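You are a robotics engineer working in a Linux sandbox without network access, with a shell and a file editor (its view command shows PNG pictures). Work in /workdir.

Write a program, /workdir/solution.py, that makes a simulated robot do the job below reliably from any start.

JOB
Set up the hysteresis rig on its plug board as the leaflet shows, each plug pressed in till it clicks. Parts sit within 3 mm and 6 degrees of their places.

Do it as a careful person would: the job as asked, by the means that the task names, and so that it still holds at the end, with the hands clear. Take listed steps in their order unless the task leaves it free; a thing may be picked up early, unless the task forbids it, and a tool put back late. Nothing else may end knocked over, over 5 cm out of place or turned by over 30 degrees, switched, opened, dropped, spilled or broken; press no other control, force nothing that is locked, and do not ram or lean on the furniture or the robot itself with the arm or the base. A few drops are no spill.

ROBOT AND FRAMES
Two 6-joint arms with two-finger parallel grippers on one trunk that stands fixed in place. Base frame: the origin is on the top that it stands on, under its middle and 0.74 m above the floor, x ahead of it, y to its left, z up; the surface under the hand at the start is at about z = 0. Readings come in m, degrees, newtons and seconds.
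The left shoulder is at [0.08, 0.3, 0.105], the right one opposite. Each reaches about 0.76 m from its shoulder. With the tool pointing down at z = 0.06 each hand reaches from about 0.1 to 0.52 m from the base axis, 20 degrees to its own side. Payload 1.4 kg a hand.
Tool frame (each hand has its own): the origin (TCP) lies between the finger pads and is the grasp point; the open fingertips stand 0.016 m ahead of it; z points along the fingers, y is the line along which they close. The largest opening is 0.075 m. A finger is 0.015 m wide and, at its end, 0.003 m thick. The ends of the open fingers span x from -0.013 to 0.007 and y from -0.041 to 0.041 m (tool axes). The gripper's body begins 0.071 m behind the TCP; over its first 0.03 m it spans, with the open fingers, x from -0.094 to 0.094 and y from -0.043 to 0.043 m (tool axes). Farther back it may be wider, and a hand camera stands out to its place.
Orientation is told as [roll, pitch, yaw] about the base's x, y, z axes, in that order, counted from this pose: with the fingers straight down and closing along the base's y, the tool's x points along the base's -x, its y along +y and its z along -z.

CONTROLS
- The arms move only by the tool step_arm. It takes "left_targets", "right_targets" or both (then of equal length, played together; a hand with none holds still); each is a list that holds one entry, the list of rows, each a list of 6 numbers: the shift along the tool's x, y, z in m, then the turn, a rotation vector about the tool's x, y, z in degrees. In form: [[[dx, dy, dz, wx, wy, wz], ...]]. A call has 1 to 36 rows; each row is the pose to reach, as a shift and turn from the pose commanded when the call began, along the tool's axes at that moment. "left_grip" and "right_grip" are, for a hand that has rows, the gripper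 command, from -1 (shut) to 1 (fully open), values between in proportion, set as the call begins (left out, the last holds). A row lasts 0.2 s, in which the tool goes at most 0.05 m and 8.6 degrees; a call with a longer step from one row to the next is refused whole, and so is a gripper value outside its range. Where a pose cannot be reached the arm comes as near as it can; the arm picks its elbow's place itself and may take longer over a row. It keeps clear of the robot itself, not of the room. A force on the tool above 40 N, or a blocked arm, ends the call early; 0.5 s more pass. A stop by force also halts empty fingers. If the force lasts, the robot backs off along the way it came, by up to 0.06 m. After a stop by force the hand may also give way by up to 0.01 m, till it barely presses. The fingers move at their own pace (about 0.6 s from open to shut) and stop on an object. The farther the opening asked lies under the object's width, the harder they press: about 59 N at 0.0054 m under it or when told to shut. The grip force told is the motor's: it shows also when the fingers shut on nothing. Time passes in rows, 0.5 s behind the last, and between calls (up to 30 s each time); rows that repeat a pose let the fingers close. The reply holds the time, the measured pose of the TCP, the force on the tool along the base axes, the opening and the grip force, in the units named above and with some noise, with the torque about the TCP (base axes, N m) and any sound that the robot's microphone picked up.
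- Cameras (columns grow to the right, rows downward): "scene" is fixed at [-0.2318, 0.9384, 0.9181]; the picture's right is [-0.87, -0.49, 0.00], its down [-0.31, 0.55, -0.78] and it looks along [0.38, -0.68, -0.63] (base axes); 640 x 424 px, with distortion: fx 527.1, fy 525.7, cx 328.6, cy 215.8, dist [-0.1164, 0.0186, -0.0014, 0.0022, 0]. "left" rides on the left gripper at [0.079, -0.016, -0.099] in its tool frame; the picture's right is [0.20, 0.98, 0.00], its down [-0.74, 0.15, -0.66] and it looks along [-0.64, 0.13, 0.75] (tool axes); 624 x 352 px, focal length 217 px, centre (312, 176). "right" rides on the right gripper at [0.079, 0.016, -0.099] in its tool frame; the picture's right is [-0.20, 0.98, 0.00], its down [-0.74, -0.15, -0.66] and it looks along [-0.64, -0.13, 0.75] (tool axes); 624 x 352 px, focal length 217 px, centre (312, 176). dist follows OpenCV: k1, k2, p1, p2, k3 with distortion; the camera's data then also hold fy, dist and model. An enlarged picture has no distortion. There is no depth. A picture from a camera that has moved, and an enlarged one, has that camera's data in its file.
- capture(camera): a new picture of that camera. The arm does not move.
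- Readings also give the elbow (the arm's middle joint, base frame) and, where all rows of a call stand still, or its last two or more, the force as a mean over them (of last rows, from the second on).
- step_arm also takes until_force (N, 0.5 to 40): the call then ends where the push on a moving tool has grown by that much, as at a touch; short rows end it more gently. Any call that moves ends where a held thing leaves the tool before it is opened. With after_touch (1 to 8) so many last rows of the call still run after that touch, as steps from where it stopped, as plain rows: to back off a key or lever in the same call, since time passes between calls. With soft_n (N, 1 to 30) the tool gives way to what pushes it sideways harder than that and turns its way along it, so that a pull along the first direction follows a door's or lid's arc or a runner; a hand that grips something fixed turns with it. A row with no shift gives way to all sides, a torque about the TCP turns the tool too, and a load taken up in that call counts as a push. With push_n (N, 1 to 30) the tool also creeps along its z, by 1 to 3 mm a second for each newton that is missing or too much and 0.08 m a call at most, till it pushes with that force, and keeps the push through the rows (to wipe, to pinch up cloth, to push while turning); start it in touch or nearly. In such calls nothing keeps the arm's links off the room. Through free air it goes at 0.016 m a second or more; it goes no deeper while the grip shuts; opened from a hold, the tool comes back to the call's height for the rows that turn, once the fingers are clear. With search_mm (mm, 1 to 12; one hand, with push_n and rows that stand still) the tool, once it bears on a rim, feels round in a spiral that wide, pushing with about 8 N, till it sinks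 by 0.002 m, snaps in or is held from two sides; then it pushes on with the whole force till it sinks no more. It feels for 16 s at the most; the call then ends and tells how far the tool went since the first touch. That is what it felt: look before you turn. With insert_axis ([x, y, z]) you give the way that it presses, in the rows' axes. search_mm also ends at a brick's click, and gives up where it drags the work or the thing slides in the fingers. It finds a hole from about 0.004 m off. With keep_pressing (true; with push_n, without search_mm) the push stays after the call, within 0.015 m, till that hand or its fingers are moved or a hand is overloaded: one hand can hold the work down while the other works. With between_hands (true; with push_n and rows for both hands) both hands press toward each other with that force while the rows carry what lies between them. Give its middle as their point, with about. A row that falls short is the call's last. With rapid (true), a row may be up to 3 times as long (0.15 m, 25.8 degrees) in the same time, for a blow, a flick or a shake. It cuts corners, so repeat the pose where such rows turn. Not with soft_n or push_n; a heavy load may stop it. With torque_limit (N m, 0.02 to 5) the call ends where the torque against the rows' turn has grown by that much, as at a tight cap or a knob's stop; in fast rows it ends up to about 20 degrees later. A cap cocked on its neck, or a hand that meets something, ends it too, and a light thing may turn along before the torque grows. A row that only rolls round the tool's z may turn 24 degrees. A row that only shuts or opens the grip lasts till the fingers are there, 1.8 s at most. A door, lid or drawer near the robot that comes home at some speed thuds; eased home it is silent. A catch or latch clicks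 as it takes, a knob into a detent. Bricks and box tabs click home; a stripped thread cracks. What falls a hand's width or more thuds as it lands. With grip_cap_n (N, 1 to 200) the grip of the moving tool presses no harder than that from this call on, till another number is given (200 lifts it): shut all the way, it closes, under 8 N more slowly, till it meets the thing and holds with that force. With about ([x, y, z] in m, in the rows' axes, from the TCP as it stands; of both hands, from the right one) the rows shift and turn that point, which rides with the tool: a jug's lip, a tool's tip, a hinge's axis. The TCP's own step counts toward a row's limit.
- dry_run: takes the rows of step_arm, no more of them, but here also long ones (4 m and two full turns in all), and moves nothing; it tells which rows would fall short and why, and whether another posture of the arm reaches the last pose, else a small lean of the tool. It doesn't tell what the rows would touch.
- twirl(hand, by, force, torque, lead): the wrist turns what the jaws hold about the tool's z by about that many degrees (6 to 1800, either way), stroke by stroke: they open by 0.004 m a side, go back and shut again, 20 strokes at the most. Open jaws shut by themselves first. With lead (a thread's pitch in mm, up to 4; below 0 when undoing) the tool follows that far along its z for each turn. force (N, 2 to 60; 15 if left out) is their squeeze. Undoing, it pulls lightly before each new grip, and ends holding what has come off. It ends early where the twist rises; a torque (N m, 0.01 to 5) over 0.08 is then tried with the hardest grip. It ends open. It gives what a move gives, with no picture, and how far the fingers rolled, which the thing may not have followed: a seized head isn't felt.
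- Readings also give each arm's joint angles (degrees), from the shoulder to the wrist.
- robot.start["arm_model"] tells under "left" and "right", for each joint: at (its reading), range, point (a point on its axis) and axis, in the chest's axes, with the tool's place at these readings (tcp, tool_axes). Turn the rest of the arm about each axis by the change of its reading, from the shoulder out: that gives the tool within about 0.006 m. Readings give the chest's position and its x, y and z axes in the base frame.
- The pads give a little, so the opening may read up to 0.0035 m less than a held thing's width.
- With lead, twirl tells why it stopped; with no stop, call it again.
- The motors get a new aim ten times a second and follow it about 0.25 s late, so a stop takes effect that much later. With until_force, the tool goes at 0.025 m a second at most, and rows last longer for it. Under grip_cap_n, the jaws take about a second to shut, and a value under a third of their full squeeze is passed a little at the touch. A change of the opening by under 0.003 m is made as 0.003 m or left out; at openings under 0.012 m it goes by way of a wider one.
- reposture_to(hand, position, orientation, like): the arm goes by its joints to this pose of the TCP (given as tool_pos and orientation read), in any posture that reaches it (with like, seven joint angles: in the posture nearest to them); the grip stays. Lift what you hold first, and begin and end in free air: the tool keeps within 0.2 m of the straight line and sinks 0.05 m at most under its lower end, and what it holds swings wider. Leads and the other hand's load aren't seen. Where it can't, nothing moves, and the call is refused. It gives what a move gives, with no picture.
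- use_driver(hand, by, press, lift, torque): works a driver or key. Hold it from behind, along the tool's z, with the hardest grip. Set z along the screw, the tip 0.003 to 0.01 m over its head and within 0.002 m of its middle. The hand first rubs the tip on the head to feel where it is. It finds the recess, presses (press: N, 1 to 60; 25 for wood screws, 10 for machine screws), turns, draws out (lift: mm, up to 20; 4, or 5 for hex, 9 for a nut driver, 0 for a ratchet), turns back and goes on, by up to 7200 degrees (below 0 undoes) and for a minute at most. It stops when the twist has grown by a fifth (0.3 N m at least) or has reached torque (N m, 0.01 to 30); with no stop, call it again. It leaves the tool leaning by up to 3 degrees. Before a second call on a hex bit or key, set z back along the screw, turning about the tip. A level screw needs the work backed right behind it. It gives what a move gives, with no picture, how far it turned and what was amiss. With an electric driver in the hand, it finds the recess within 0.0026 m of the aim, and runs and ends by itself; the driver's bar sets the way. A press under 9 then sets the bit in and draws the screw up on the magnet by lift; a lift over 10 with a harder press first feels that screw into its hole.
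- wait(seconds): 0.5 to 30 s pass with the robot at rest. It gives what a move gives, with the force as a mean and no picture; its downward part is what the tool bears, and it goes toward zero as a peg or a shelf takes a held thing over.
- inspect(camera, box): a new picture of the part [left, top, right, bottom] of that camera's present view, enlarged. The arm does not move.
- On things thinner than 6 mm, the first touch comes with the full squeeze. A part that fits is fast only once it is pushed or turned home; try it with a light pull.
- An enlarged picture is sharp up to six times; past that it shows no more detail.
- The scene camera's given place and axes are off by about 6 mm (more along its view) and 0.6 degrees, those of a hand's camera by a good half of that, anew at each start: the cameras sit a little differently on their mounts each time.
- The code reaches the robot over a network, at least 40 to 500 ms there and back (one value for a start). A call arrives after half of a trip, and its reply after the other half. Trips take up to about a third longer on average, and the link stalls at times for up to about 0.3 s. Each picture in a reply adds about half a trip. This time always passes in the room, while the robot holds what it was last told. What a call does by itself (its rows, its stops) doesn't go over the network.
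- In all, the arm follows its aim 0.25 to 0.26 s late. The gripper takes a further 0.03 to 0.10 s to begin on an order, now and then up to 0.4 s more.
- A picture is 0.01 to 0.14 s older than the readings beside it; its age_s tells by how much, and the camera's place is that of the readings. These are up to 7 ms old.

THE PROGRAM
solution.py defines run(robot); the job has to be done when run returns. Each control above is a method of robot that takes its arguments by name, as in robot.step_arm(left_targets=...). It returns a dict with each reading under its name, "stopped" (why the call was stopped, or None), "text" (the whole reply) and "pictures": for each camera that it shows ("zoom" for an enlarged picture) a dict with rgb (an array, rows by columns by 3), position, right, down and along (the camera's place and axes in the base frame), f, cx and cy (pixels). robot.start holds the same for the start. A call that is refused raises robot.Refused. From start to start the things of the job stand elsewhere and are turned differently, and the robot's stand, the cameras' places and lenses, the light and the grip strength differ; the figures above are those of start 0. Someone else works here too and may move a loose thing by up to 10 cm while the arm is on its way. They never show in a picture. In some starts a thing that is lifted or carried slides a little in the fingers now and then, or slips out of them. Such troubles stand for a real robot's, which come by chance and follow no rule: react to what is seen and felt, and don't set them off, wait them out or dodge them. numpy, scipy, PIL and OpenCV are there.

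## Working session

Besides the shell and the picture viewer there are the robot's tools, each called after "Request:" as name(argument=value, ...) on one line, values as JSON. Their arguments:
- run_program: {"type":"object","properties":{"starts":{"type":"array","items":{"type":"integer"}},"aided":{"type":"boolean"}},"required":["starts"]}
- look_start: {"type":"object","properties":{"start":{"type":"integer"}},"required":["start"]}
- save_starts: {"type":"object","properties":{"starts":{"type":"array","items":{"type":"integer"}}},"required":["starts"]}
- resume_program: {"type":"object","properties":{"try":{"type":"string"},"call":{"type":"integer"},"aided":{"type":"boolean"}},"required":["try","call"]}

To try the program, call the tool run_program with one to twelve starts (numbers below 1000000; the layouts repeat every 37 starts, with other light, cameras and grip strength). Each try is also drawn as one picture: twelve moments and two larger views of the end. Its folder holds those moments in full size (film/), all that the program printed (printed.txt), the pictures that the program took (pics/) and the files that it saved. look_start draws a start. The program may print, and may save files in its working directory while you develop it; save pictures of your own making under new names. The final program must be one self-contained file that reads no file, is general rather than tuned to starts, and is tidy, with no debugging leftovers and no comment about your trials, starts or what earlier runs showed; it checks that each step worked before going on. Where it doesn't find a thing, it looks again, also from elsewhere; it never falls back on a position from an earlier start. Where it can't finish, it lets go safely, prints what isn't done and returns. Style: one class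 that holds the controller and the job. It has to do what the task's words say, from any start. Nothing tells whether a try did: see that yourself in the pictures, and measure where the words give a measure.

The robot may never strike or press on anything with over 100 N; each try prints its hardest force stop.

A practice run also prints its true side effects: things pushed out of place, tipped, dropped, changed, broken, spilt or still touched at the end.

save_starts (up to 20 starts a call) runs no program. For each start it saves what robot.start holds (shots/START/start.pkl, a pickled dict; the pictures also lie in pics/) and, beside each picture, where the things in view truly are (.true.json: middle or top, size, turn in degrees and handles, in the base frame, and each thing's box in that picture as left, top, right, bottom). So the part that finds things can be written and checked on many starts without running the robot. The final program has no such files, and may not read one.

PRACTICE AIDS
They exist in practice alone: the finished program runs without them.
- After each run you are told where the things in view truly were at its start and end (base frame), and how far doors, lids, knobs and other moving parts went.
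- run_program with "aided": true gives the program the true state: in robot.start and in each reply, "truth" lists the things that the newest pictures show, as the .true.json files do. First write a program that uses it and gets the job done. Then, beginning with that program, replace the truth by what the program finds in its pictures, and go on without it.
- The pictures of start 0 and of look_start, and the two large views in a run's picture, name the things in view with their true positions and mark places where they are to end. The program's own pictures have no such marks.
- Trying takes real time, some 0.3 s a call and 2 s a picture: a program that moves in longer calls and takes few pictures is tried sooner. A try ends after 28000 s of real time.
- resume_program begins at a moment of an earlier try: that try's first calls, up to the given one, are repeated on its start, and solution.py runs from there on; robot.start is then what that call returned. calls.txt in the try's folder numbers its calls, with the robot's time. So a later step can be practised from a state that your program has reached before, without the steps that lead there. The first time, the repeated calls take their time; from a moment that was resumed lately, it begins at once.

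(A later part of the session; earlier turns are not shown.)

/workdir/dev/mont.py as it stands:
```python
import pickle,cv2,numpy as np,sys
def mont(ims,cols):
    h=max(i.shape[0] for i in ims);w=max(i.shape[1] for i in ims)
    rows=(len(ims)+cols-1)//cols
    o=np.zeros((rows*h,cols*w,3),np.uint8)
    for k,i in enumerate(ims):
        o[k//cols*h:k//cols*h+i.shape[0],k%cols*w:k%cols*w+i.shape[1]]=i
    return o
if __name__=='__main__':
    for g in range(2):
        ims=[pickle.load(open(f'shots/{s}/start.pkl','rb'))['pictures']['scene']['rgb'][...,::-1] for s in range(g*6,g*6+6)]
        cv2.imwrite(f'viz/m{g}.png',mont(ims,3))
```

```bash
cd /workdir; python3 - <<'E'
import cv2,sys
sys.path.insert(0,'dev')
from mont import mont
ims=[cv2.imread(f'runs/003_start1/pics/00{i}_zoom.png') for i in range(1,7)]
print([i.shape for i in ims])
cv2.imwrite('viz/a.png',mont(ims,3))
E
cat > solution.py <<'E'
import numpy as np, pickle
def run(robot):
    x0,y0,x1,y1=280,55,450,185
    r=robot.inspect(camera='scene', box=[275,50,455,190])
    for x in (280,325,370):
        for y in (70,120):
            r=robot.inspect(camera='scene', box=[x,y,x+80,y+60])
    r=robot.inspect(camera='scene', box=[245,180,390,280])
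    r=robot.inspect(camera='scene', box=[370,155,480,280])
E
```

```text
[(422, 640, 3), (422, 640, 3), (422, 640, 3), (422, 640, 3), (422, 640, 3), (422, 640, 3)]
```

View /workdir/viz/a.png

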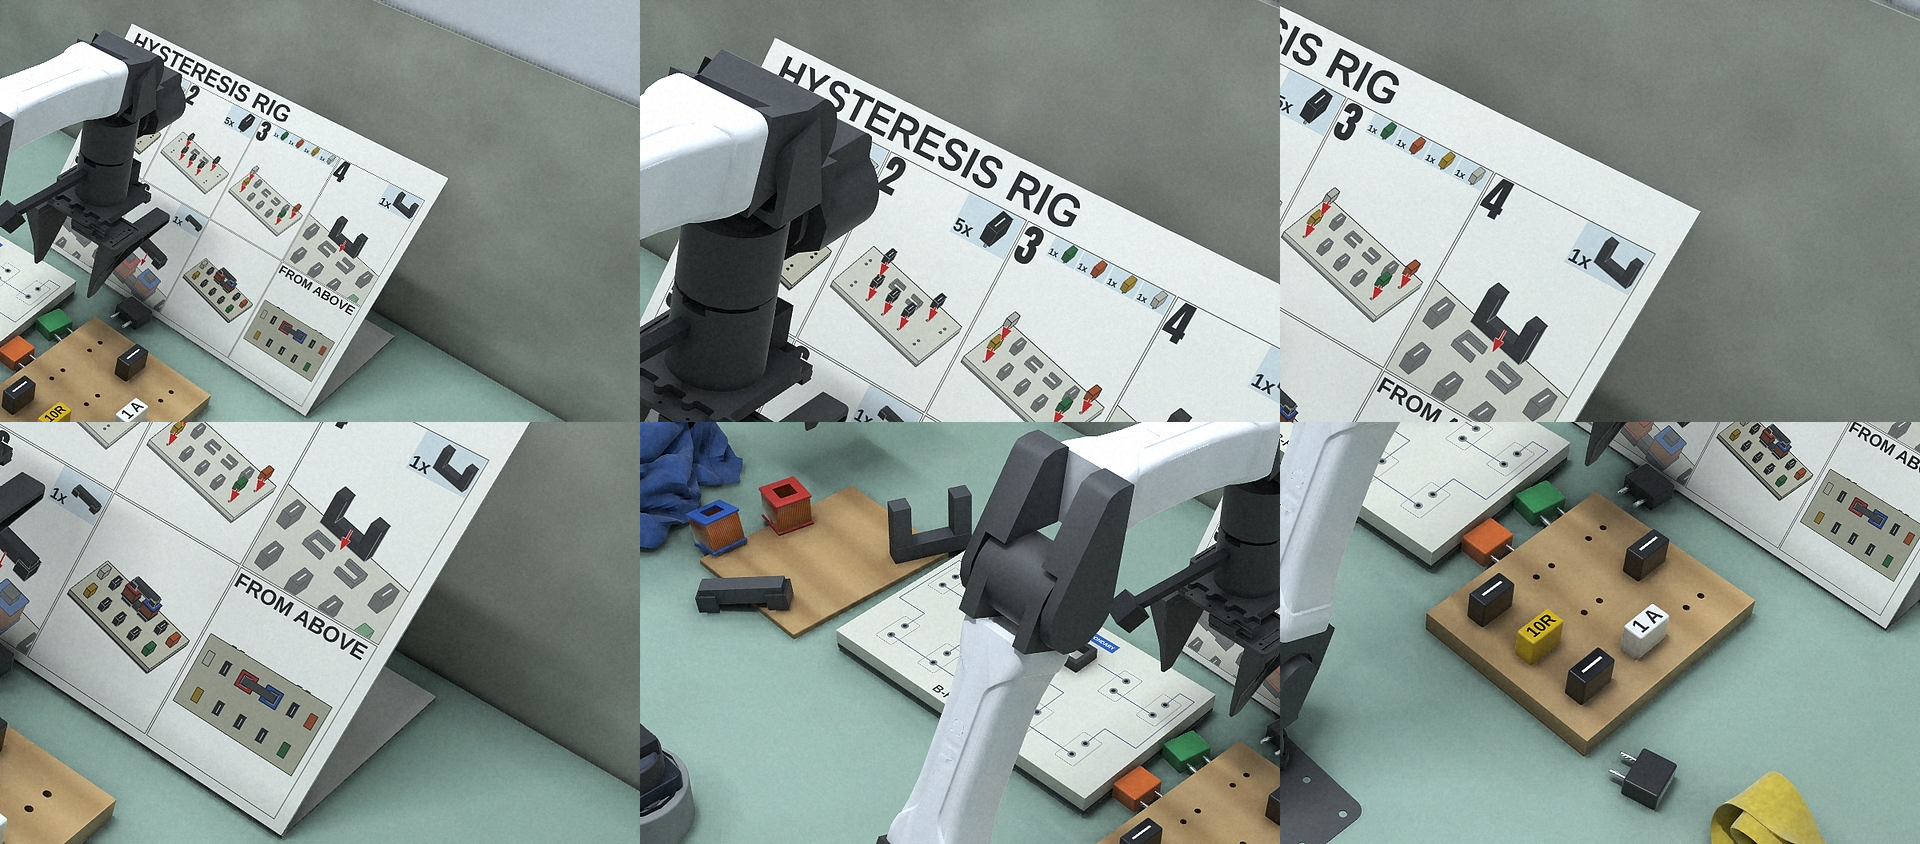

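Request:
run_program(starts=[11], aided=true)

```text
start 11: the program ran to its end; ended at 2 s after 9 calls; force stops 0; side effects: none; picture: runs/004_start11/film.png
truly, at the start (base frame, m): plug board middle [0.375, 0.05, 0.019], turned -90.0 degrees; ferrite core middle [0.443, 0.365, 0.043], turned -70.0 degrees; red coil middle [0.323, 0.244, 0.026], turned 86.0 degrees; blue coil middle [0.431, 0.259, 0.028], turned 21.0 degrees; ferrite yoke middle [0.265, 0.377, 0.022], turned 127.0 degrees; fuse plug middle [0.206, -0.17, 0.009], turned -102.0 degrees; yellow resistor plug middle [0.289, -0.24, 0.027], turned -90.0 degrees; orange resistor plug middle [0.494, -0.225, 0.009], turned -172.0 degrees; capacitor plug middle [0.355, -0.188, 0.027], turned -90.0 degrees; link plug middle [0.289, -0.188, 0.027], turned -90.0 degrees; link plug middle [0.289, -0.292, 0.027], turned -90.0 degrees; link plug middle [0.411, -0.361, 0.009], turned -12.0 degrees; link plug middle [0.437, -0.135, 0.009], turned -2.0 degrees; link plug middle [0.481, -0.313, 0.009], turned -94.0 degrees; plug block middle [0.355, -0.24, 0.01], turned -90.0 degrees; coil board middle [0.355, 0.34, 0.004], turned -90.0 degrees
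truly, at the end (base frame, m): plug board middle [0.375, 0.05, 0.019], turned -90.0 degrees; ferrite core middle [0.443, 0.365, 0.043], turned -70.0 degrees; red coil middle [0.323, 0.244, 0.026], turned 86.0 degrees; blue coil middle [0.431, 0.259, 0.028], turned 21.0 degrees; ferrite yoke middle [0.265, 0.377, 0.022], turned 127.0 degrees; fuse plug middle [0.206, -0.17, 0.009], turned -102.0 degrees; yellow resistor plug middle [0.289, -0.24, 0.027], turned -90.0 degrees; orange resistor plug middle [0.494, -0.225, 0.009], turned -172.0 degrees; capacitor plug middle [0.355, -0.188, 0.027], turned -90.0 degrees; link plug middle [0.289, -0.188, 0.027], turned -90.0 degrees; link plug middle [0.289, -0.292, 0.027], turned -90.0 degrees; link plug middle [0.411, -0.361, 0.009], turned -12.0 degrees; link plug middle [0.437, -0.135, 0.009], turned -2.0 degrees; link plug middle [0.481, -0.313, 0.009], turned -94.0 degrees; plug block middle [0.355, -0.24, 0.01], turned -90.0 degrees; coil board middle [0.355, 0.34, 0.004], turned -90.0 degrees
```

```bash
cd /workdir; python3 - <<'E'
import cv2,sys
sys.path.insert(0,'dev')
from mont import mont
ims=[cv2.imread(f'runs/004_start11/pics/00{i}_zoom.png') for i in range(1,10)]
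cv2.imwrite('viz/a.png',mont(ims,3))
E
```

```text
(no output)
```

View /workdir/viz/a.png

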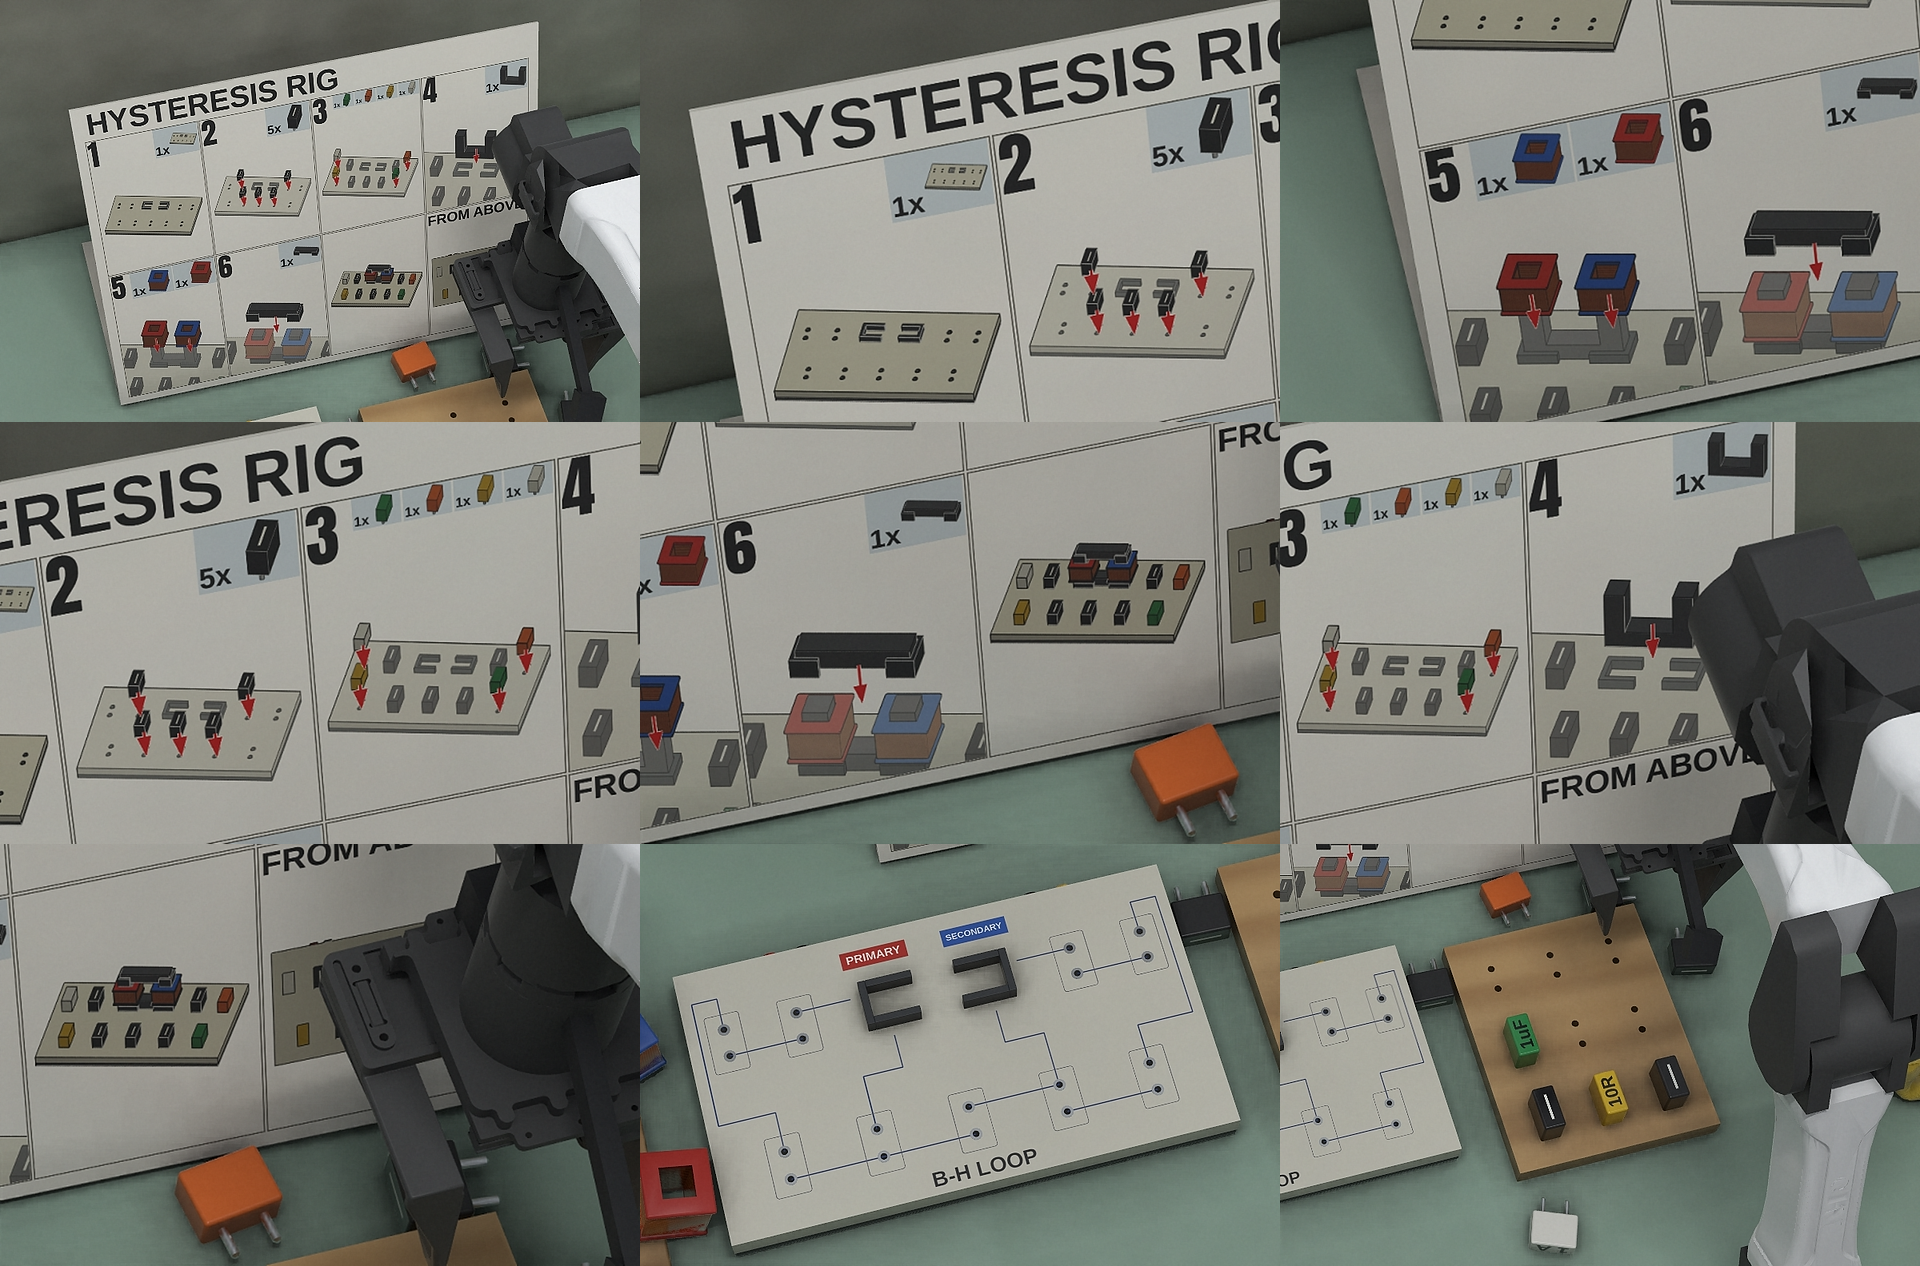

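View /workdir/runs/004_start11/film.png

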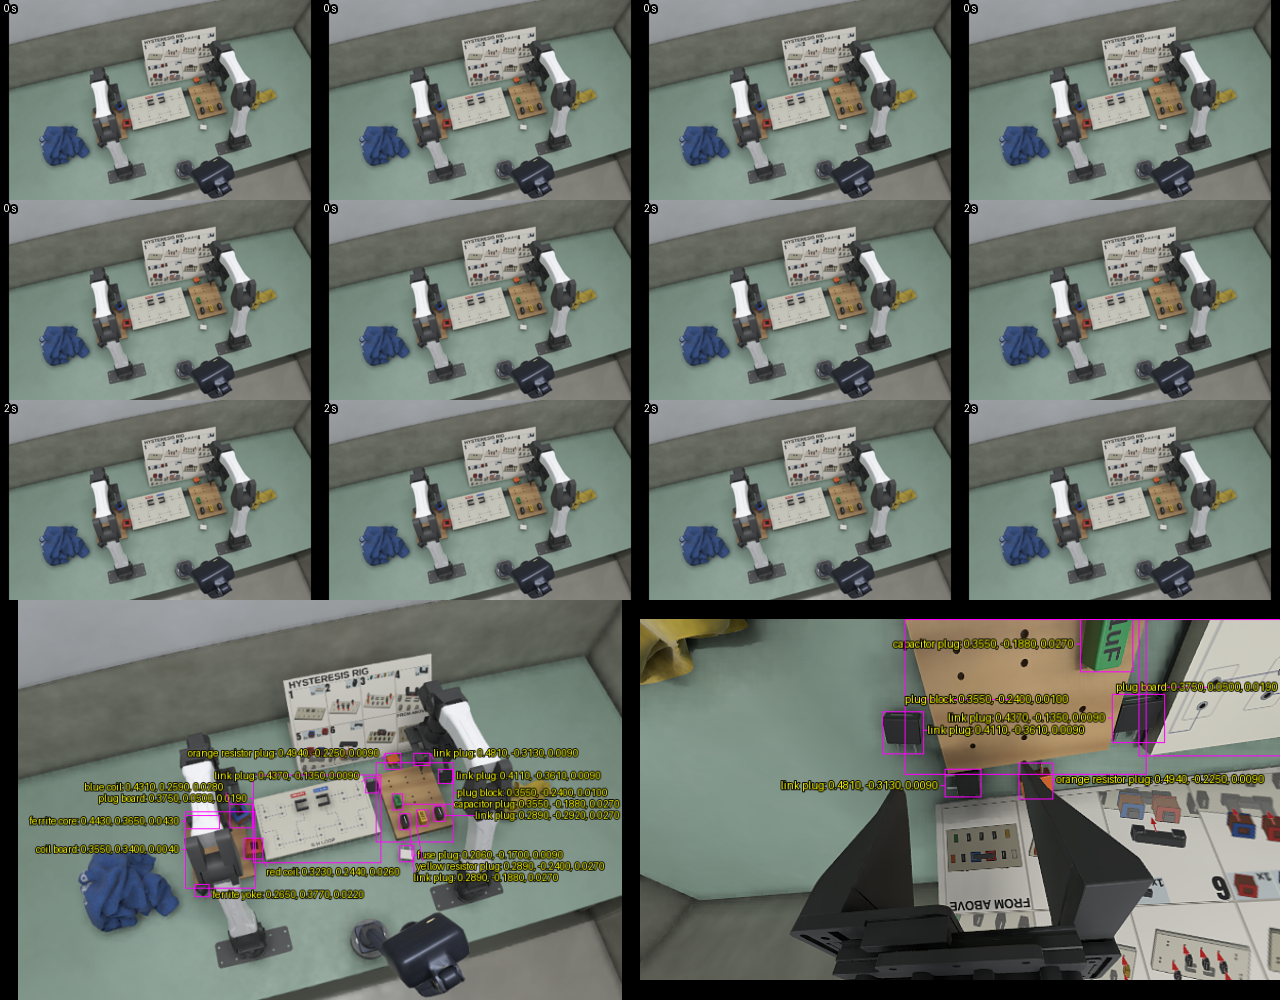

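```bash
cd /workdir
cat > solution.py <<'E'
import numpy as np, pickle, time
from scipy.spatial.transform import Rotation as Ro
def run(robot):
    print([m for m in dir(robot) if not m.startswith('_')])
    def show(tag,r,t0):
        print('==',tag,'real',round(time.time()-t0,2),'pics',list(r.get('pictures',{}).keys()),'stopped',r['stopped'])
        print(r['text'])
    t=time.time(); r=robot.step_arm(right_targets=[[[0,0,-0.01*i,0,0,0] for i in range(1,8)]],left_targets=[[[0,0,-0.01*i,0,0,0] for i in range(1,8)]]); show('up',r,t)
    print(list(r.keys()))
    print(r.get('truth'))
    t=time.time(); r=robot.wait(seconds=1); show('wait',r,t)
    t=time.time(); r=robot.capture(camera='right'); show('cap',r,t)
    t=time.time(); r=robot.inspect(camera='right',box=[200,100,400,220]); show('insp',r,t)
    t=time.time(); r=robot.dry_run(right_targets=[[[0,0.3,0,0,0,0],[0,0.45,0,0,0,0]]]); show('dry',r,t)
    t=time.time(); r=robot.reposture_to(hand='right',position=[0.3,-0.1,0.2],orientation=[0,0,45]); show('rep',r,t)
    t=time.time(); r=robot.step_arm(right_targets=[[[0,0,0,0,0,0]]*36],right_grip=-1); show('still',r,t)
E
```

```text
(no output)
```

Request:
run_program(starts=[11], aided=true)

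```text
start 11: the program crashed; ended at 4 s after 6 calls; force stops 0; side effects: none; picture: runs/005_start11/film.png
truly, at the start (base frame, m): plug board middle [0.375, 0.05, 0.019], turned -90.0 degrees; ferrite core middle [0.443, 0.365, 0.043], turned -70.0 degrees; red coil middle [0.323, 0.244, 0.026], turned 86.0 degrees; blue coil middle [0.431, 0.259, 0.028], turned 21.0 degrees; ferrite yoke middle [0.265, 0.377, 0.022], turned 127.0 degrees; fuse plug middle [0.206, -0.17, 0.009], turned -102.0 degrees; yellow resistor plug middle [0.289, -0.24, 0.027], turned -90.0 degrees; orange resistor plug middle [0.494, -0.225, 0.009], turned -172.0 degrees; capacitor plug middle [0.355, -0.188, 0.027], turned -90.0 degrees; link plug middle [0.289, -0.188, 0.027], turned -90.0 degrees; link plug middle [0.289, -0.292, 0.027], turned -90.0 degrees; link plug middle [0.411, -0.361, 0.009], turned -12.0 degrees; link plug middle [0.437, -0.135, 0.009], turned -2.0 degrees; link plug middle [0.481, -0.313, 0.009], turned -94.0 degrees; plug block middle [0.355, -0.24, 0.01], turned -90.0 degrees; coil board middle [0.355, 0.34, 0.004], turned -90.0 degrees
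truly, at the end (base frame, m): plug board middle [0.375, 0.05, 0.019], turned -90.0 degrees; ferrite core middle [0.443, 0.365, 0.043], turned -70.0 degrees; red coil middle [0.323, 0.244, 0.026], turned 86.0 degrees; blue coil middle [0.431, 0.259, 0.028], turned 21.0 degrees; ferrite yoke middle [0.265, 0.377, 0.022], turned 127.0 degrees; fuse plug middle [0.206, -0.17, 0.009], turned -102.0 degrees; yellow resistor plug middle [0.289, -0.24, 0.027], turned -90.0 degrees; orange resistor plug middle [0.494, -0.225, 0.009], turned -172.0 degrees; capacitor plug middle [0.355, -0.188, 0.027], turned -90.0 degrees; link plug middle [0.289, -0.188, 0.027], turned -90.0 degrees; link plug middle [0.289, -0.292, 0.027], turned -90.0 degrees; link plug middle [0.411, -0.361, 0.009], turned -12.0 degrees; link plug middle [0.437, -0.135, 0.009], turned -2.0 degrees; link plug middle [0.481, -0.313, 0.009], turned -94.0 degrees; plug block middle [0.355, -0.24, 0.01], turned -90.0 degrees; coil board middle [0.355, 0.34, 0.004], turned -90.0 degrees
': -12.0, 'tilt': 90, 'foot_top_z': [0.0, 0.018]}, {'name': 'link plug', 'centre': [0.437, -0.135, 0.009], 'size': [0.018, 0.036, 0.042], 'yaw': -2.0, 'tilt': 90, 'foot_top_z': [0.0, 0.018]}, {'name': 'link plug', 'centre': [0.481, -0.313, 0.009], 'size': [0.018, 0.036, 0.042], 'yaw': -94.0, 'tilt': 90, 'foot_top_z': [0.0, 0.018]}, {'name': 'plug block', 'centre': [0.355, -0.24, 0.01], 'size': [0.17, 0.21, 0.02], 'yaw': -90.0, 'tilt': 0, 'foot_top_z': [0.0, 0.02]}, {'name': 'coil board', 'centre': [0.355, 0.34, 0.004], 'size': [0.17, 0.21, 0.008], 'yaw': -90.0, 'tilt': 0, 'foot_top_z': [0.0, 0.008]}]
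== wait real 0.86 pics [] stopped None
time: 2.9
left_tool_pos: [0.3971, 0.2975, 0.1535]
left_orientation: [-0.3, -0.2, 0.3]
left_force: [-0.5, -0.7, -0.4]
left_mean force: [-0.9, -0.37, -0.9]
left_ft_torque: [0.0, -0.02, 0.0]
left_grip_width: 0.075
left_grip_force: 0.0
left_joint angles: [0.2, 25.4, 0.0, 66.8, 87.6, 89.7, 0.5]
left_elbow: [0.193, 0.299, 0.344]
right_tool_pos: [0.3985, -0.2969, 0.1536]
right_orientation: [0.3, -0.5, -0.3]
right_force: [2.5, -0.1, -0.6]
right_mean force: [2.18, -0.05, 1.25]
right_ft_torque: [0.0, -0.04, -0.02]
right_grip_width: 0.075
right_grip_force: 0.0
right_joint angles: [0.3, 25.4, 0.0, 66.7, 87.4, 89.7, 0.6]
right_elbow: [0.1929, -0.299, 0.343]
chest position: [-0.0002, 0.0001, 0.105]
chest axes: [[1.0, 0.0, 0.0], [0.0, 1.0, 0.0], [0.0, 0.0, 1.0]]
== cap real 0.4 pics ['right'] stopped None
taken
== insp real 0.38 pics ['zoom'] stopped None
2.93 times; it has an f, cx and cy of its own
== dry real 0.19 pics [] stopped None
right hand would fall short: row 1, 2 (row 1: joint 4 at its end (1 is at the shoulder); short by 0.23 m and 0.0 degrees; no clear posture reaches the last pose from here)
Traceback (most recent call last):
  File "solution.py", line 15, in run
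    t=time.time(); r=robot.reposture_to(hand='right',position=[0.3,-0.1,0.2],orientation=[0,0,45]); show('rep',r,t)
                     ~~~~~~~~~~~~~~~~~~^^^^^^^^^^^^^^^^^^^^^^^^^^^^^^^^^^^^^^^^^^^^^^^^^^^^^^^^^^^
Refused: it found no way there; nothing moved
```

```bash
cd /workdir; cut -c1-400 runs/005_start11/printed.txt | head -32; ls runs/005_start11/pics
```

```text
['Refused', 'start']
== up real 0.73 pics [] stopped None
time: 1.2
left_tool_pos: [0.3971, 0.2975, 0.1535]
left_orientation: [-0.3, -0.2, 0.3]
left_force: [-1.9, 0.1, -1.1]
left_ft_torque: [0.06, -0.03, 0.0]
left_grip_width: 0.075
left_grip_force: 0.0
left_joint angles: [0.2, 25.4, 0.0, 66.8, 87.6, 89.7, 0.5]
left_elbow: [0.193, 0.299, 0.344]
left hand out of reach, approached as far as the arm can: row 3 (row 3: joint 4 at its end (1 is at the shoulder); short by 0.009 m and 0.0 degrees)
right_tool_pos: [0.3986, -0.2969, 0.1536]
right_orientation: [0.3, -0.5, -0.3]
right_force: [2.8, 0.1, 0.8]
right_ft_torque: [0.03, -0.02, -0.01]
right_grip_width: 0.075
right_grip_force: 0.1
right_joint angles: [0.3, 25.4, 0.0, 66.7, 87.4, 89.7, 0.6]
right_elbow: [0.1929, -0.299, 0.343]
right hand out of reach, approached as far as the arm can: row 3 (row 3: joint 4 at its end (1 is at the shoulder); short by 0.006 m and 0.0 degrees)
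left joints allow a turn about the tool's z of: [120.0, -120.0]
right joints allow a turn about the tool's z of: [120.0, -120.0]
chest position: [-0.0002, 0.0001, 0.105]
chest axes: [[1.0, 0.0, 0.0], [0.0, 1.0, 0.0], [0.0, 0.0, 1.0]]
['stopped', 'text', 'time', 'left_tool_pos', 'left_orientation', 'left_force', 'left_ft_torque', 'left_grip_width', 'left_grip_force', 'left_joint angles', 'left_elbow', 'left hand out of reach, approached as far as the arm can', 'right_tool_pos', 'right_orientation', 'right_force', 'right_ft_torque', 'right_grip_width', 'right_grip_force', 'right_joint angles', 'right_elbow', 'right hand out of r
[{'name': 'plug board', 'centre': [0.375, 0.05, 0.019], 'size': [0.33, 0.19, 0.038], 'yaw': -90.0, 'tilt': 0, 'foot_top_z': [0.0, 0.038]}, {'name': 'ferrite core', 'centre': [0.443, 0.365, 0.043], 'size': [0.088, 0.02, 0.07], 'yaw': -70.0, 'tilt': 0, 'foot_top_z': [0.008, 0.078]}, {'name': 'red coil', 'centre': [0.323, 0.244, 0.026], 'size': [0.043, 0.043, 0.04], 'yaw': 86.0, 'tilt': 16, 'foot_top
== wait real 0.86 pics [] stopped None
time: 2.9
left_tool_pos: [0.3971, 0.2975, 0.1535]
left_orientation: [-0.3, -0.2, 0.3]
left_force: [-0.5, -0.7, -0.4]
000_left.json
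000_left.png
000_right.json
000_right.png
000_scene.json
000_scene.png
003_right.json
003_right.png
004_zoom.json
004_zoom.png
```

```bash
cd /workdir; cat > dev/kin.py <<'E'
import numpy as np
from scipy.spatial.transform import Rotation as Ro
R0=np.diag([-1.,1,-1])
def rot(v): return Ro.from_rotvec(v).as_matrix()
def rx(a): return rot([np.radians(a),0,0])
def ry(a): return rot([0,np.radians(a),0])
def rz(a): return rot([0,0,np.radians(a)])
def pose(R=None,p=(0,0,0)):
    T=np.eye(4); T[:3,3]=p
    if R is not None: T[:3,:3]=R
    return T
def inv(T): return pose(T[:3,:3].T,-T[:3,:3].T@T[:3,3])
def reading(r,h): return pose(Ro.from_euler('xyz',r[h+'_orientation'],degrees=True).as_matrix()@R0,r[h+'_tool_pos'])
def joints(r,h):
    q=np.array(r[h+'_joint angles'])[[0,1,3,4,5,6]].astype(float)
    s=1 if h=='right' else -1
    return np.array([s*q[0],q[1],q[2],q[3],s*(q[4]-90),-s*q[5]])
L1,L2,A2,L3,L4,OFF=0.264,0.2523,13.77,0.0739,0.1666,0.043
LO=np.array([-148,-88,2,-88,-88,-118.]);HI=np.array([148,118,175,88,88,118.])
def fk(q,h):
    y=0.3 if h=='left' else -0.3
    T=pose(rz(q[0]),(0.06,y,0.105))@pose(ry(q[1]),(0.02,0,0))@pose(ry(q[2]-A2),(0,0,L1))@pose(ry(q[3]+A2),(0,0,L2))
    T=T@pose(rx(q[4]),(0,0,L3))@pose(rz(-q[5]))@pose(None,(OFF,0,L4))
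    return T
def ik(T,h):
    y=0.3 if h=='left' else -0.3
    P=T[:3,3]-L4*T[:3,2]-OFF*T[:3,0]-np.array([0.06,y,0.105])
    q1=np.degrees(np.arctan2(P[1],P[0])); Rl=rz(-q1)@T[:3,:3]
    z=Rl[:,2]; q5=-np.degrees(np.arcsin(z[1])); ph=np.degrees(np.arctan2(z[0],z[2]))%360
    M=rx(-q5)@ry(-ph)@Rl; q6=-np.degrees(np.arctan2(M[1,0],M[0,0]))
    r=np.hypot(P[0],P[1])-0.02-L3*np.sin(np.radians(ph)); hh=P[2]-L3*np.cos(np.radians(ph))
    c=(r*r+hh*hh-L1*L1-L2*L2)/(2*L1*L2)
    if abs(c)>1: return None
    e=np.arccos(c); q2=np.degrees(np.arctan2(r,hh)-np.arctan2(L2*np.sin(e),L1+L2*np.cos(e))); q3=np.degrees(e)+A2
    return np.array([q1,q2,q3,ph-q2-q3,q5,q6])
def row(C,T):
    D=inv(C)@T
    return [float(v) for v in np.r_[D[:3,3],np.degrees(Ro.from_matrix(D[:3,:3]).as_rotvec())]]
def diff(A,B):
    return np.round(np.r_[(B[:3,3]-A[:3,3])*1000,np.degrees(Ro.from_matrix(B[:3,:3]@A[:3,:3].T).as_rotvec())],2)
E
python3 - <<'E'
import sys,pickle;sys.path.insert(0,'dev')
from kin import *
for s in (0,1,2,3):
  d=pickle.load(open(f'shots/{s}/start.pkl','rb'))
  for h in('left','right'):
    q=joints(d,h);T=reading(d,h);print(q,diff(T,fk(q,h)),np.round(ik(T,h),2), d['chest position'])
E
cat > dev/build.sh <<'E'
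#!/bin/bash
# usage: build.sh parts...
cd /workdir; cat "$@" > solution.py
E
chmod +x dev/build.sh
cat > dev/e1.py <<'E'
import pickle,time
class X:
    def __init__(s,robot):
        s.robot=robot; s.r=robot.start; s.log=[]
        s.C={h:reading(s.r,h) for h in('left','right')}
    def step(s,h,Ts,**k):
        for i in range(0,len(Ts),36):
            rows=[row(s.C[h],T) for T in Ts[i:i+36]]
            s.r=s.robot.step_arm(**{h+'_targets':[rows]},**k); s.C[h]=Ts[i:i+36][-1]
            ex=[l for l in s.r['text'].split('\n') if 'reach' in l or 'sound' in l or 'heard' in l]
            if ex or s.r['stopped']: print('  !',s.r['stopped'],ex)
        return s.r
    def goq(s,h,q,hold=1,**k):
        q0=ik(s.C[h],h); q=np.array(q,float); n=int(np.ceil(np.abs(q-q0).sum()/7))+1
        return s.step(h,[fk(q0+(q-q0)*i/n,h) for i in range(1,n+1)]+[fk(q,h)]*hold,**k)
    def go(s,h,T,**k):
        q=ik(T,h); assert q is not None and (q>LO).all() and (q<HI).all(),q
        return s.goq(h,q,**k)
    def rec(s,tag,h,**k):
        s.log.append(dict(tag=tag,h=h,C=s.C[h].copy(),T=reading(s.r,h),q=joints(s.r,h),r={a:b for a,b in s.r.items() if a not in('text','pictures')},**k))
    def save(s): pickle.dump(s.log,open('log.pkl','wb'))
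E
cat > dev/x1.py <<'E'
def run(robot):
    x=X(robot); h='right'
    def p(tag): print(tag,'meas-cmd',diff(x.C[h],reading(x.r,h)),'fk-meas',diff(reading(x.r,h),fk(joints(x.r,h),h)),'dq',np.round(joints(x.r,h)-ik(x.C[h],h),1),x.r[h+'_force'],x.r['time'])
    for T in [pose(rz(45)@R0,(0.3,-0.1,0.11)),pose(rz(-30)@R0,(0.25,-0.3,0.11)),pose(rz(90)@rx(10)@ry(-20)@R0,(0.35,0.0,0.15)),pose(rz(0)@R0,(0.35,-0.05,0.09))]:
        x.go(h,T); p('go'); x.r=robot.wait(seconds=1); p('wait')
    for ax in range(3):
        for d in [1]*8+[-1]*10+[1]*2:
            v=np.zeros(3);v[ax]=d*0.001
            x.step(h,[pose(None,v)@x.C[h]]); print(ax,d,np.round(np.array(x.r[h+'_tool_pos'])*1000,1),x.r[h+'_orientation'],diff(x.C[h],reading(x.r,h))[:3])
E
dev/build.sh dev/kin.py dev/e1.py dev/x1.py
```

```text
[-0.2 24.9 72.6 82.3  0.3  0.5] [ 0.88 -0.03 -0.03 -0.    0.   -0.  ] [-0.2  24.68 72.91 82.21  0.3   0.5 ] [0.0001, -0.0001, 0.105]
[ 0.2 24.9 72.7 82.  -0.3 -0.5] [ 1.17 -0.16 -0.01  0.    0.   -0.1 ] [ 0.24 24.61 73.12 81.87 -0.3  -0.44] [0.0001, -0.0001, 0.105]
[-0.2 24.9 72.6 82.4  0.3  0.5] [ 0.96 -0.13 -0.46 -0.    0.1  -0.  ] [-0.18 24.56 72.96 82.27  0.3   0.48] [-0.0002, -0.0, 0.1049]
[ 0.2 24.8 72.8 82.1 -0.2 -0.5] [ 1.13 -0.26  0.05  0.   -0.1   0.  ] [ 0.24 24.62 73.09 82.09 -0.2  -0.54] [-0.0002, -0.0, 0.1049]
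[-0.2 24.9 72.5 82.6  0.2  0.5] [ 1.09  0.26 -0.15 -0.    0.   -0.  ] [-0.24 24.63 72.86 82.51  0.2   0.54] [-0.0, -0.0, 0.105]
[ 0.2 24.8 72.8 82.  -0.3  0.3] [ 1.25  0.03 -0.02 -0.   -0.1  -0.  ] [ 0.19 24.59 73.11 82.   -0.3   0.31] [-0.0, -0.0, 0.105]
[-0.2 24.9 72.3 82.5  0.3  0.5] [ 1.35 -0.03  0.01 -0.   -0.1  -0.  ] [-0.2  24.66 72.66 82.47  0.3   0.5 ] [-0.0, -0.0001, 0.1051]
[ 0.2 24.8 72.8 81.9 -0.3 -0.5] [ 1.17 -0.06  0.21  0.    0.    0.  ] [ 0.21 24.5  73.28 81.72 -0.3  -0.51] [-0.0, -0.0001, 0.1051]
```

Request:
run_program(starts=[11], aided=true)

```text
start 11: the program ran to its end; ended at 82 s after 69 calls; force stops 0; side effects: none; picture: runs/006_start11/film.png
truly, at the start (base frame, m): plug board middle [0.375, 0.05, 0.019], turned -90.0 degrees; ferrite core middle [0.443, 0.365, 0.043], turned -70.0 degrees; red coil middle [0.323, 0.244, 0.026], turned 86.0 degrees; blue coil middle [0.431, 0.259, 0.028], turned 21.0 degrees; ferrite yoke middle [0.265, 0.377, 0.022], turned 127.0 degrees; fuse plug middle [0.206, -0.17, 0.009], turned -102.0 degrees; yellow resistor plug middle [0.289, -0.24, 0.027], turned -90.0 degrees; orange resistor plug middle [0.494, -0.225, 0.009], turned -172.0 degrees; capacitor plug middle [0.355, -0.188, 0.027], turned -90.0 degrees; link plug middle [0.289, -0.188, 0.027], turned -90.0 degrees; link plug middle [0.289, -0.292, 0.027], turned -90.0 degrees; link plug middle [0.411, -0.361, 0.009], turned -12.0 degrees; link plug middle [0.437, -0.135, 0.009], turned -2.0 degrees; link plug middle [0.481, -0.313, 0.009], turned -94.0 degrees; plug block middle [0.355, -0.24, 0.01], turned -90.0 degrees; coil board middle [0.355, 0.34, 0.004], turned -90.0 degrees
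truly, at the end (base frame, m): plug board middle [0.375, 0.05, 0.019], turned -90.0 degrees; ferrite core middle [0.443, 0.365, 0.043], turned -70.0 degrees; red coil middle [0.323, 0.244, 0.026], turned 86.0 degrees; blue coil middle [0.431, 0.259, 0.028], turned 21.0 degrees; ferrite yoke middle [0.265, 0.377, 0.022], turned 127.0 degrees; fuse plug middle [0.206, -0.17, 0.009], turned -102.0 degrees; yellow resistor plug middle [0.289, -0.24, 0.027], turned -90.0 degrees; orange resistor plug middle [0.494, -0.225, 0.009], turned -172.0 degrees; capacitor plug middle [0.355, -0.188, 0.027], turned -90.0 degrees; link plug middle [0.289, -0.188, 0.027], turned -90.0 degrees; link plug middle [0.289, -0.292, 0.027], turned -90.0 degrees; link plug middle [0.411, -0.361, 0.009], turned -12.0 degrees; link plug middle [0.437, -0.135, 0.009], turned -2.0 degrees; link plug middle [0.481, -0.313, 0.009], turned -94.0 degrees; coil board middle [0.355, 0.34, 0.004], turned -90.0 degrees; plug block middle [0.355, -0.24, 0.01], turned -90.0 degrees
50.   89.3] [0.0, 0.6, 0.5] [-0.9  0.  -0.7]
0 -1 [347.3 -49.3  89.7] [0.0, 0.5, 0.5] [-0.7  0.7 -0.3]
0 1 [347.9 -49.7  89.7] [0.0, 0.5, 0.4] [-1.1  0.3 -0.3]
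0 1 [349.1 -49.4  90.4] [0.1, 0.4, 0.3] [-0.9  0.6  0.4]
1 1 [348.7 -49.   90.1] [0.1, 0.4, 0.4] [-1.3  0.   0.1]
1 1 [349.  -48.3  90.8] [0.3, 0.2, 0.5] [-1.  -0.3  0.8]
1 1 [350.  -47.   90.7] [0.3, 0.2, 0.5] [0.  0.  0.7]
1 1 [349.8 -45.7  90.3] [0.3, 0.1, 0.5] [-0.2  0.3  0.3]
1 1 [350.2 -44.8  91. ] [0.3, 0.1, 0.5] [0.2 0.2 1. ]
1 1 [350.3 -43.6  90.2] [0.3, 0.1, 0.5] [0.3 0.4 0.2]
1 1 [350.1 -42.8  90.6] [0.4, 0.1, 0.5] [0.1 0.2 0.6]
1 1 [350.7 -41.6  90.1] [0.3, 0.1, 0.5] [0.7 0.4 0.1]
1 -1 [350.  -42.4  89.8] [0.3, 0.2, 0.4] [ 0.   0.6 -0.2]
1 -1 [350.4 -42.8  89.6] [0.3, 0.2, 0.4] [ 0.4  1.2 -0.4]
1 -1 [350.6 -43.8  89.3] [0.2, 0.3, 0.3] [ 0.6  1.2 -0.7]
1 -1 [350.5 -44.7  89.1] [0.1, 0.4, 0.2] [ 0.5  1.3 -0.9]
1 -1 [349.1 -45.9  89.4] [0.0, 0.5, 0.2] [-0.9  1.1 -0.6]
1 -1 [348.8 -47.2  88.6] [0.0, 0.6, 0.1] [-1.2  0.8 -1.4]
1 -1 [348.8 -48.8  88.6] [0.0, 0.6, 0.0] [-1.2  0.2 -1.4]
1 -1 [349.1 -49.2  89. ] [0.0, 0.6, -0.1] [-0.9  0.8 -1. ]
1 -1 [349.1 -50.   89. ] [0.0, 0.5, -0.1] [-0.9  1.  -1. ]
1 -1 [349.  -50.7  89.9] [0.0, 0.5, -0.1] [-1.   1.3 -0.1]
1 1 [348.9 -50.9  89.2] [0.0, 0.5, -0.1] [-1.1  0.1 -0.8]
1 1 [349.  -49.1  90.1] [0.1, 0.3, 0.1] [-1.   0.9  0.1]
2 1 [349.9 -49.   91.3] [0.3, 0.2, 0.1] [-0.1  1.   0.3]
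2 1 [349.8 -48.9  91.2] [0.2, 0.2, 0.1] [-0.2  1.1 -0.8]
2 1 [350.  -49.1  92.3] [0.3, 0.1, 0.0] [ 0.   0.9 -0.7]
2 1 [349.9 -48.9  92.8] [0.3, 0.2, 0.1] [-0.1  1.1 -1.2]
2 1 [350.3 -49.   94.8] [0.3, 0.1, 0.0] [ 0.3  1.  -0.2]
2 1 [350.2 -48.6  95.8] [0.3, 0.1, 0.1] [ 0.2  1.4 -0.2]
2 1 [349.9 -48.6  97. ] [0.3, 0.1, 0.1] [-0.1  1.4  0. ]
2 1 [350.4 -48.7  98.3] [0.3, 0.0, 0.1] [0.4 1.3 0.3]
2 -1 [350.5 -48.7  98.3] [0.3, 0.0, 0.1] [0.5 1.3 1.3]
2 -1 [349.6 -48.7  97.5] [0.3, 0.1, 0.1] [-0.4  1.3  1.5]
2 -1 [348.7 -49.6  95.3] [0.1, 0.4, 0.1] [-1.3  0.4  0.3]
2 -1 [349.  -49.6  94.7] [0.1, 0.4, 0.1] [-1.   0.4  0.7]
2 -1 [349.5 -49.8  93.7] [0.1, 0.3, 0.0] [-0.5  0.2  0.7]
2 -1 [349.4 -49.7  93.4] [0.1, 0.3, 0.1] [-0.6  0.3  1.4]
2 -1 [349.3 -49.1  92.3] [0.1, 0.3, 0.1] [-0.7  0.9  1.3]
2 -1 [348.7 -50.2  90.2] [0.0, 0.5, 0.0] [-1.3 -0.2  0.2]
2 -1 [349.1 -50.   88.9] [0.0, 0.4, 0.0] [-0.9  0.  -0.1]
2 -1 [349.4 -49.8  88.5] [0.1, 0.4, 0.0] [-0.6  0.2  0.5]
2 1 [349.2 -49.7  88.5] [0.1, 0.4, 0.0] [-0.8  0.3 -0.5]
2 1 [349.6 -49.   89.2] [0.1, 0.3, 0.1] [-0.4  1.  -0.8]
```

```bash
cd /workdir; head -12 runs/006_start11/printed.txt
```

```text
go meas-cmd [-1.8   0.5   0.5   0.07  0.35 -0.2 ] fk-meas [ 0.8   0.54 -0.48  0.03 -0.01 -0.  ] dq [ 0.1  0.2 -0.2  0.2 -0.3 -0.3] [1.4, 1.1, 0.1] 3.2
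wait meas-cmd [-1.8   0.5   0.5   0.07  0.35 -0.2 ] fk-meas [ 0.8   0.54 -0.48  0.03 -0.01 -0.  ] dq [ 0.1  0.2 -0.2  0.2 -0.3 -0.3] [0.7, 1.5, -0.1] 4.8
go meas-cmd [-0.2  -1.   -0.1  -0.12  0.19  0.5 ] fk-meas [ 0.88 -0.48 -0.15  0.04  0.02 -0.  ] dq [-0.2  0.4 -0.3  0.   0.1  0.7] [2.4, 0.6, 1.8] 9.9
wait meas-cmd [-0.2  -1.   -0.2  -0.12  0.19  0.5 ] fk-meas [ 0.88 -0.48 -0.05  0.04  0.02 -0.  ] dq [-0.2  0.4 -0.3  0.   0.1  0.7] [2.1, -0.4, 0.4] 11.6
go meas-cmd [ 0.3  -0.2   0.6  -0.3  -0.2  -0.46] fk-meas [ 0.32  0.83  0.54  0.01 -0.06 -0.06] dq [ 0.1  0.2 -0.7  0.2  0.5 -0.7] [-4.1, -3.2, -3.5] 21.1
wait meas-cmd [ 0.3  -0.2   0.6  -0.3  -0.2  -0.46] fk-meas [ 0.32  0.83  0.54  0.01 -0.06 -0.06] dq [ 0.1  0.2 -0.7  0.2  0.5 -0.7] [-3.9, -3.2, -3.4] 22.7
go meas-cmd [-0.7  1.1  0.5  0.2  0.4  0.6] fk-meas [ 0.87  0.05 -0.21  0.   -0.   -0.  ] dq [ 0.   0.5 -0.8  0.5 -0.4  0.6] [-1.4, -1.2, -1.2] 28.0
wait meas-cmd [-0.6  1.1  0.5  0.2  0.3  0.6] fk-meas [ 0.77  0.05 -0.21  0.    0.1  -0.  ] dq [ 0.   0.5 -0.8  0.5 -0.4  0.6] [-1.2, -0.2, -1.1] 29.6
0 1 [349.9 -49.7  90.8] [0.2, 0.3, 0.5] [-1.1  0.3  0.8]
0 1 [350.9 -49.4  91. ] [0.3, 0.2, 0.4] [-1.1  0.6  1. ]
0 1 [352.1 -48.7  90.7] [0.3, 0.2, 0.4] [-0.9  1.3  0.7]
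0 1 [353.  -49.2  90.4] [0.3, 0.2, 0.3] [-1.   0.8  0.4]
```

```bash
cd /workdir; cat >> dev/e1.py <<'E'
    def cam(s,h,T=None):
        p=s.robot.start['pictures'][h]; T0=reading(s.robot.start,h)
        M=inv(T0)@pose(np.c_[p['right'],p['down'],p['along']],p['position'])
        u,_,v=np.linalg.svd(M[:3,:3]); M[:3,:3]=u@v
        return (reading(s.r,h) if T is None else T)@M
    def zoom(s,h,P,k=3,tag='z',hand=None):
        p=s.robot.start['pictures'][h]
        Tc=s.cam(h) if h!='scene' else pose(np.c_[p['right'],p['down'],p['along']],p['position'])
        c=inv(Tc)@np.r_[P,1]; H,W=p['rgb'].shape[:2]
        u=p['cx']+p['f']*c[0]/c[2]; v=p['cy']+p['f']*c[1]/c[2]
        w,hh=W/k/2,H/k/2; u=np.clip(u,w,W-w); v=np.clip(v,hh,H-hh)
        r=s.robot.inspect(camera=h,box=[int(u-w),int(v-hh),int(u+w),int(v+hh)])
        s.rec(tag,hand or h,pic=r['pictures']['zoom'],truth=r.get('truth')); return r
    def cap(s,h,tag='c'):
        r=s.robot.capture(camera=h); s.rec(tag,h,pic=r['pictures'][h],truth=r.get('truth')); return r
E
cat > dev/x1.py <<'E'
def run(robot):
    x=X(robot)
    rng=np.random.default_rng(0)
    for h,sg in(('right',1),('left',-1)):
        n=0
        while n<30:
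            q=np.array([sg*rng.uniform(15,80),rng.uniform(-30,50),rng.uniform(30,130),rng.uniform(20,87),rng.uniform(-35,35),rng.uniform(-110,110)])
            T=fk(q,h); Tc=x.cam(h,T)
            c=inv(Tc)@np.array([0.375,0.05,0.02,1])
            if T[2,3]<0.11 or T[0,3]>0.42 or T[0,3]<0.15 or T[2,2]>-0.6 or c[2]<0.1 or abs(c[0]/c[2])>0.7 or not -0.5<c[1]/c[2]<-0.05 or Tc[2,3]<0.14 or sg*T[1,3]>0.1: continue
            q0=ik(x.C[h],h)
            if min(fk(q0+(q-q0)*t,h)[2,3] for t in np.linspace(0,1,12))<0.1 or max(fk(q0+(q-q0)*t,h)[0,3] for t in np.linspace(0,1,12))>0.43: continue
            x.goq(h,q,hold=2); x.cap(h); x.zoom(h,(0.375,0.05,0.02),2); n+=1
        x.goq(h,[-sg*20,0,95,80,0,0])
    x.save()
E
dev/build.sh dev/kin.py dev/e1.py dev/x1.py
```

```text
(no output)
```

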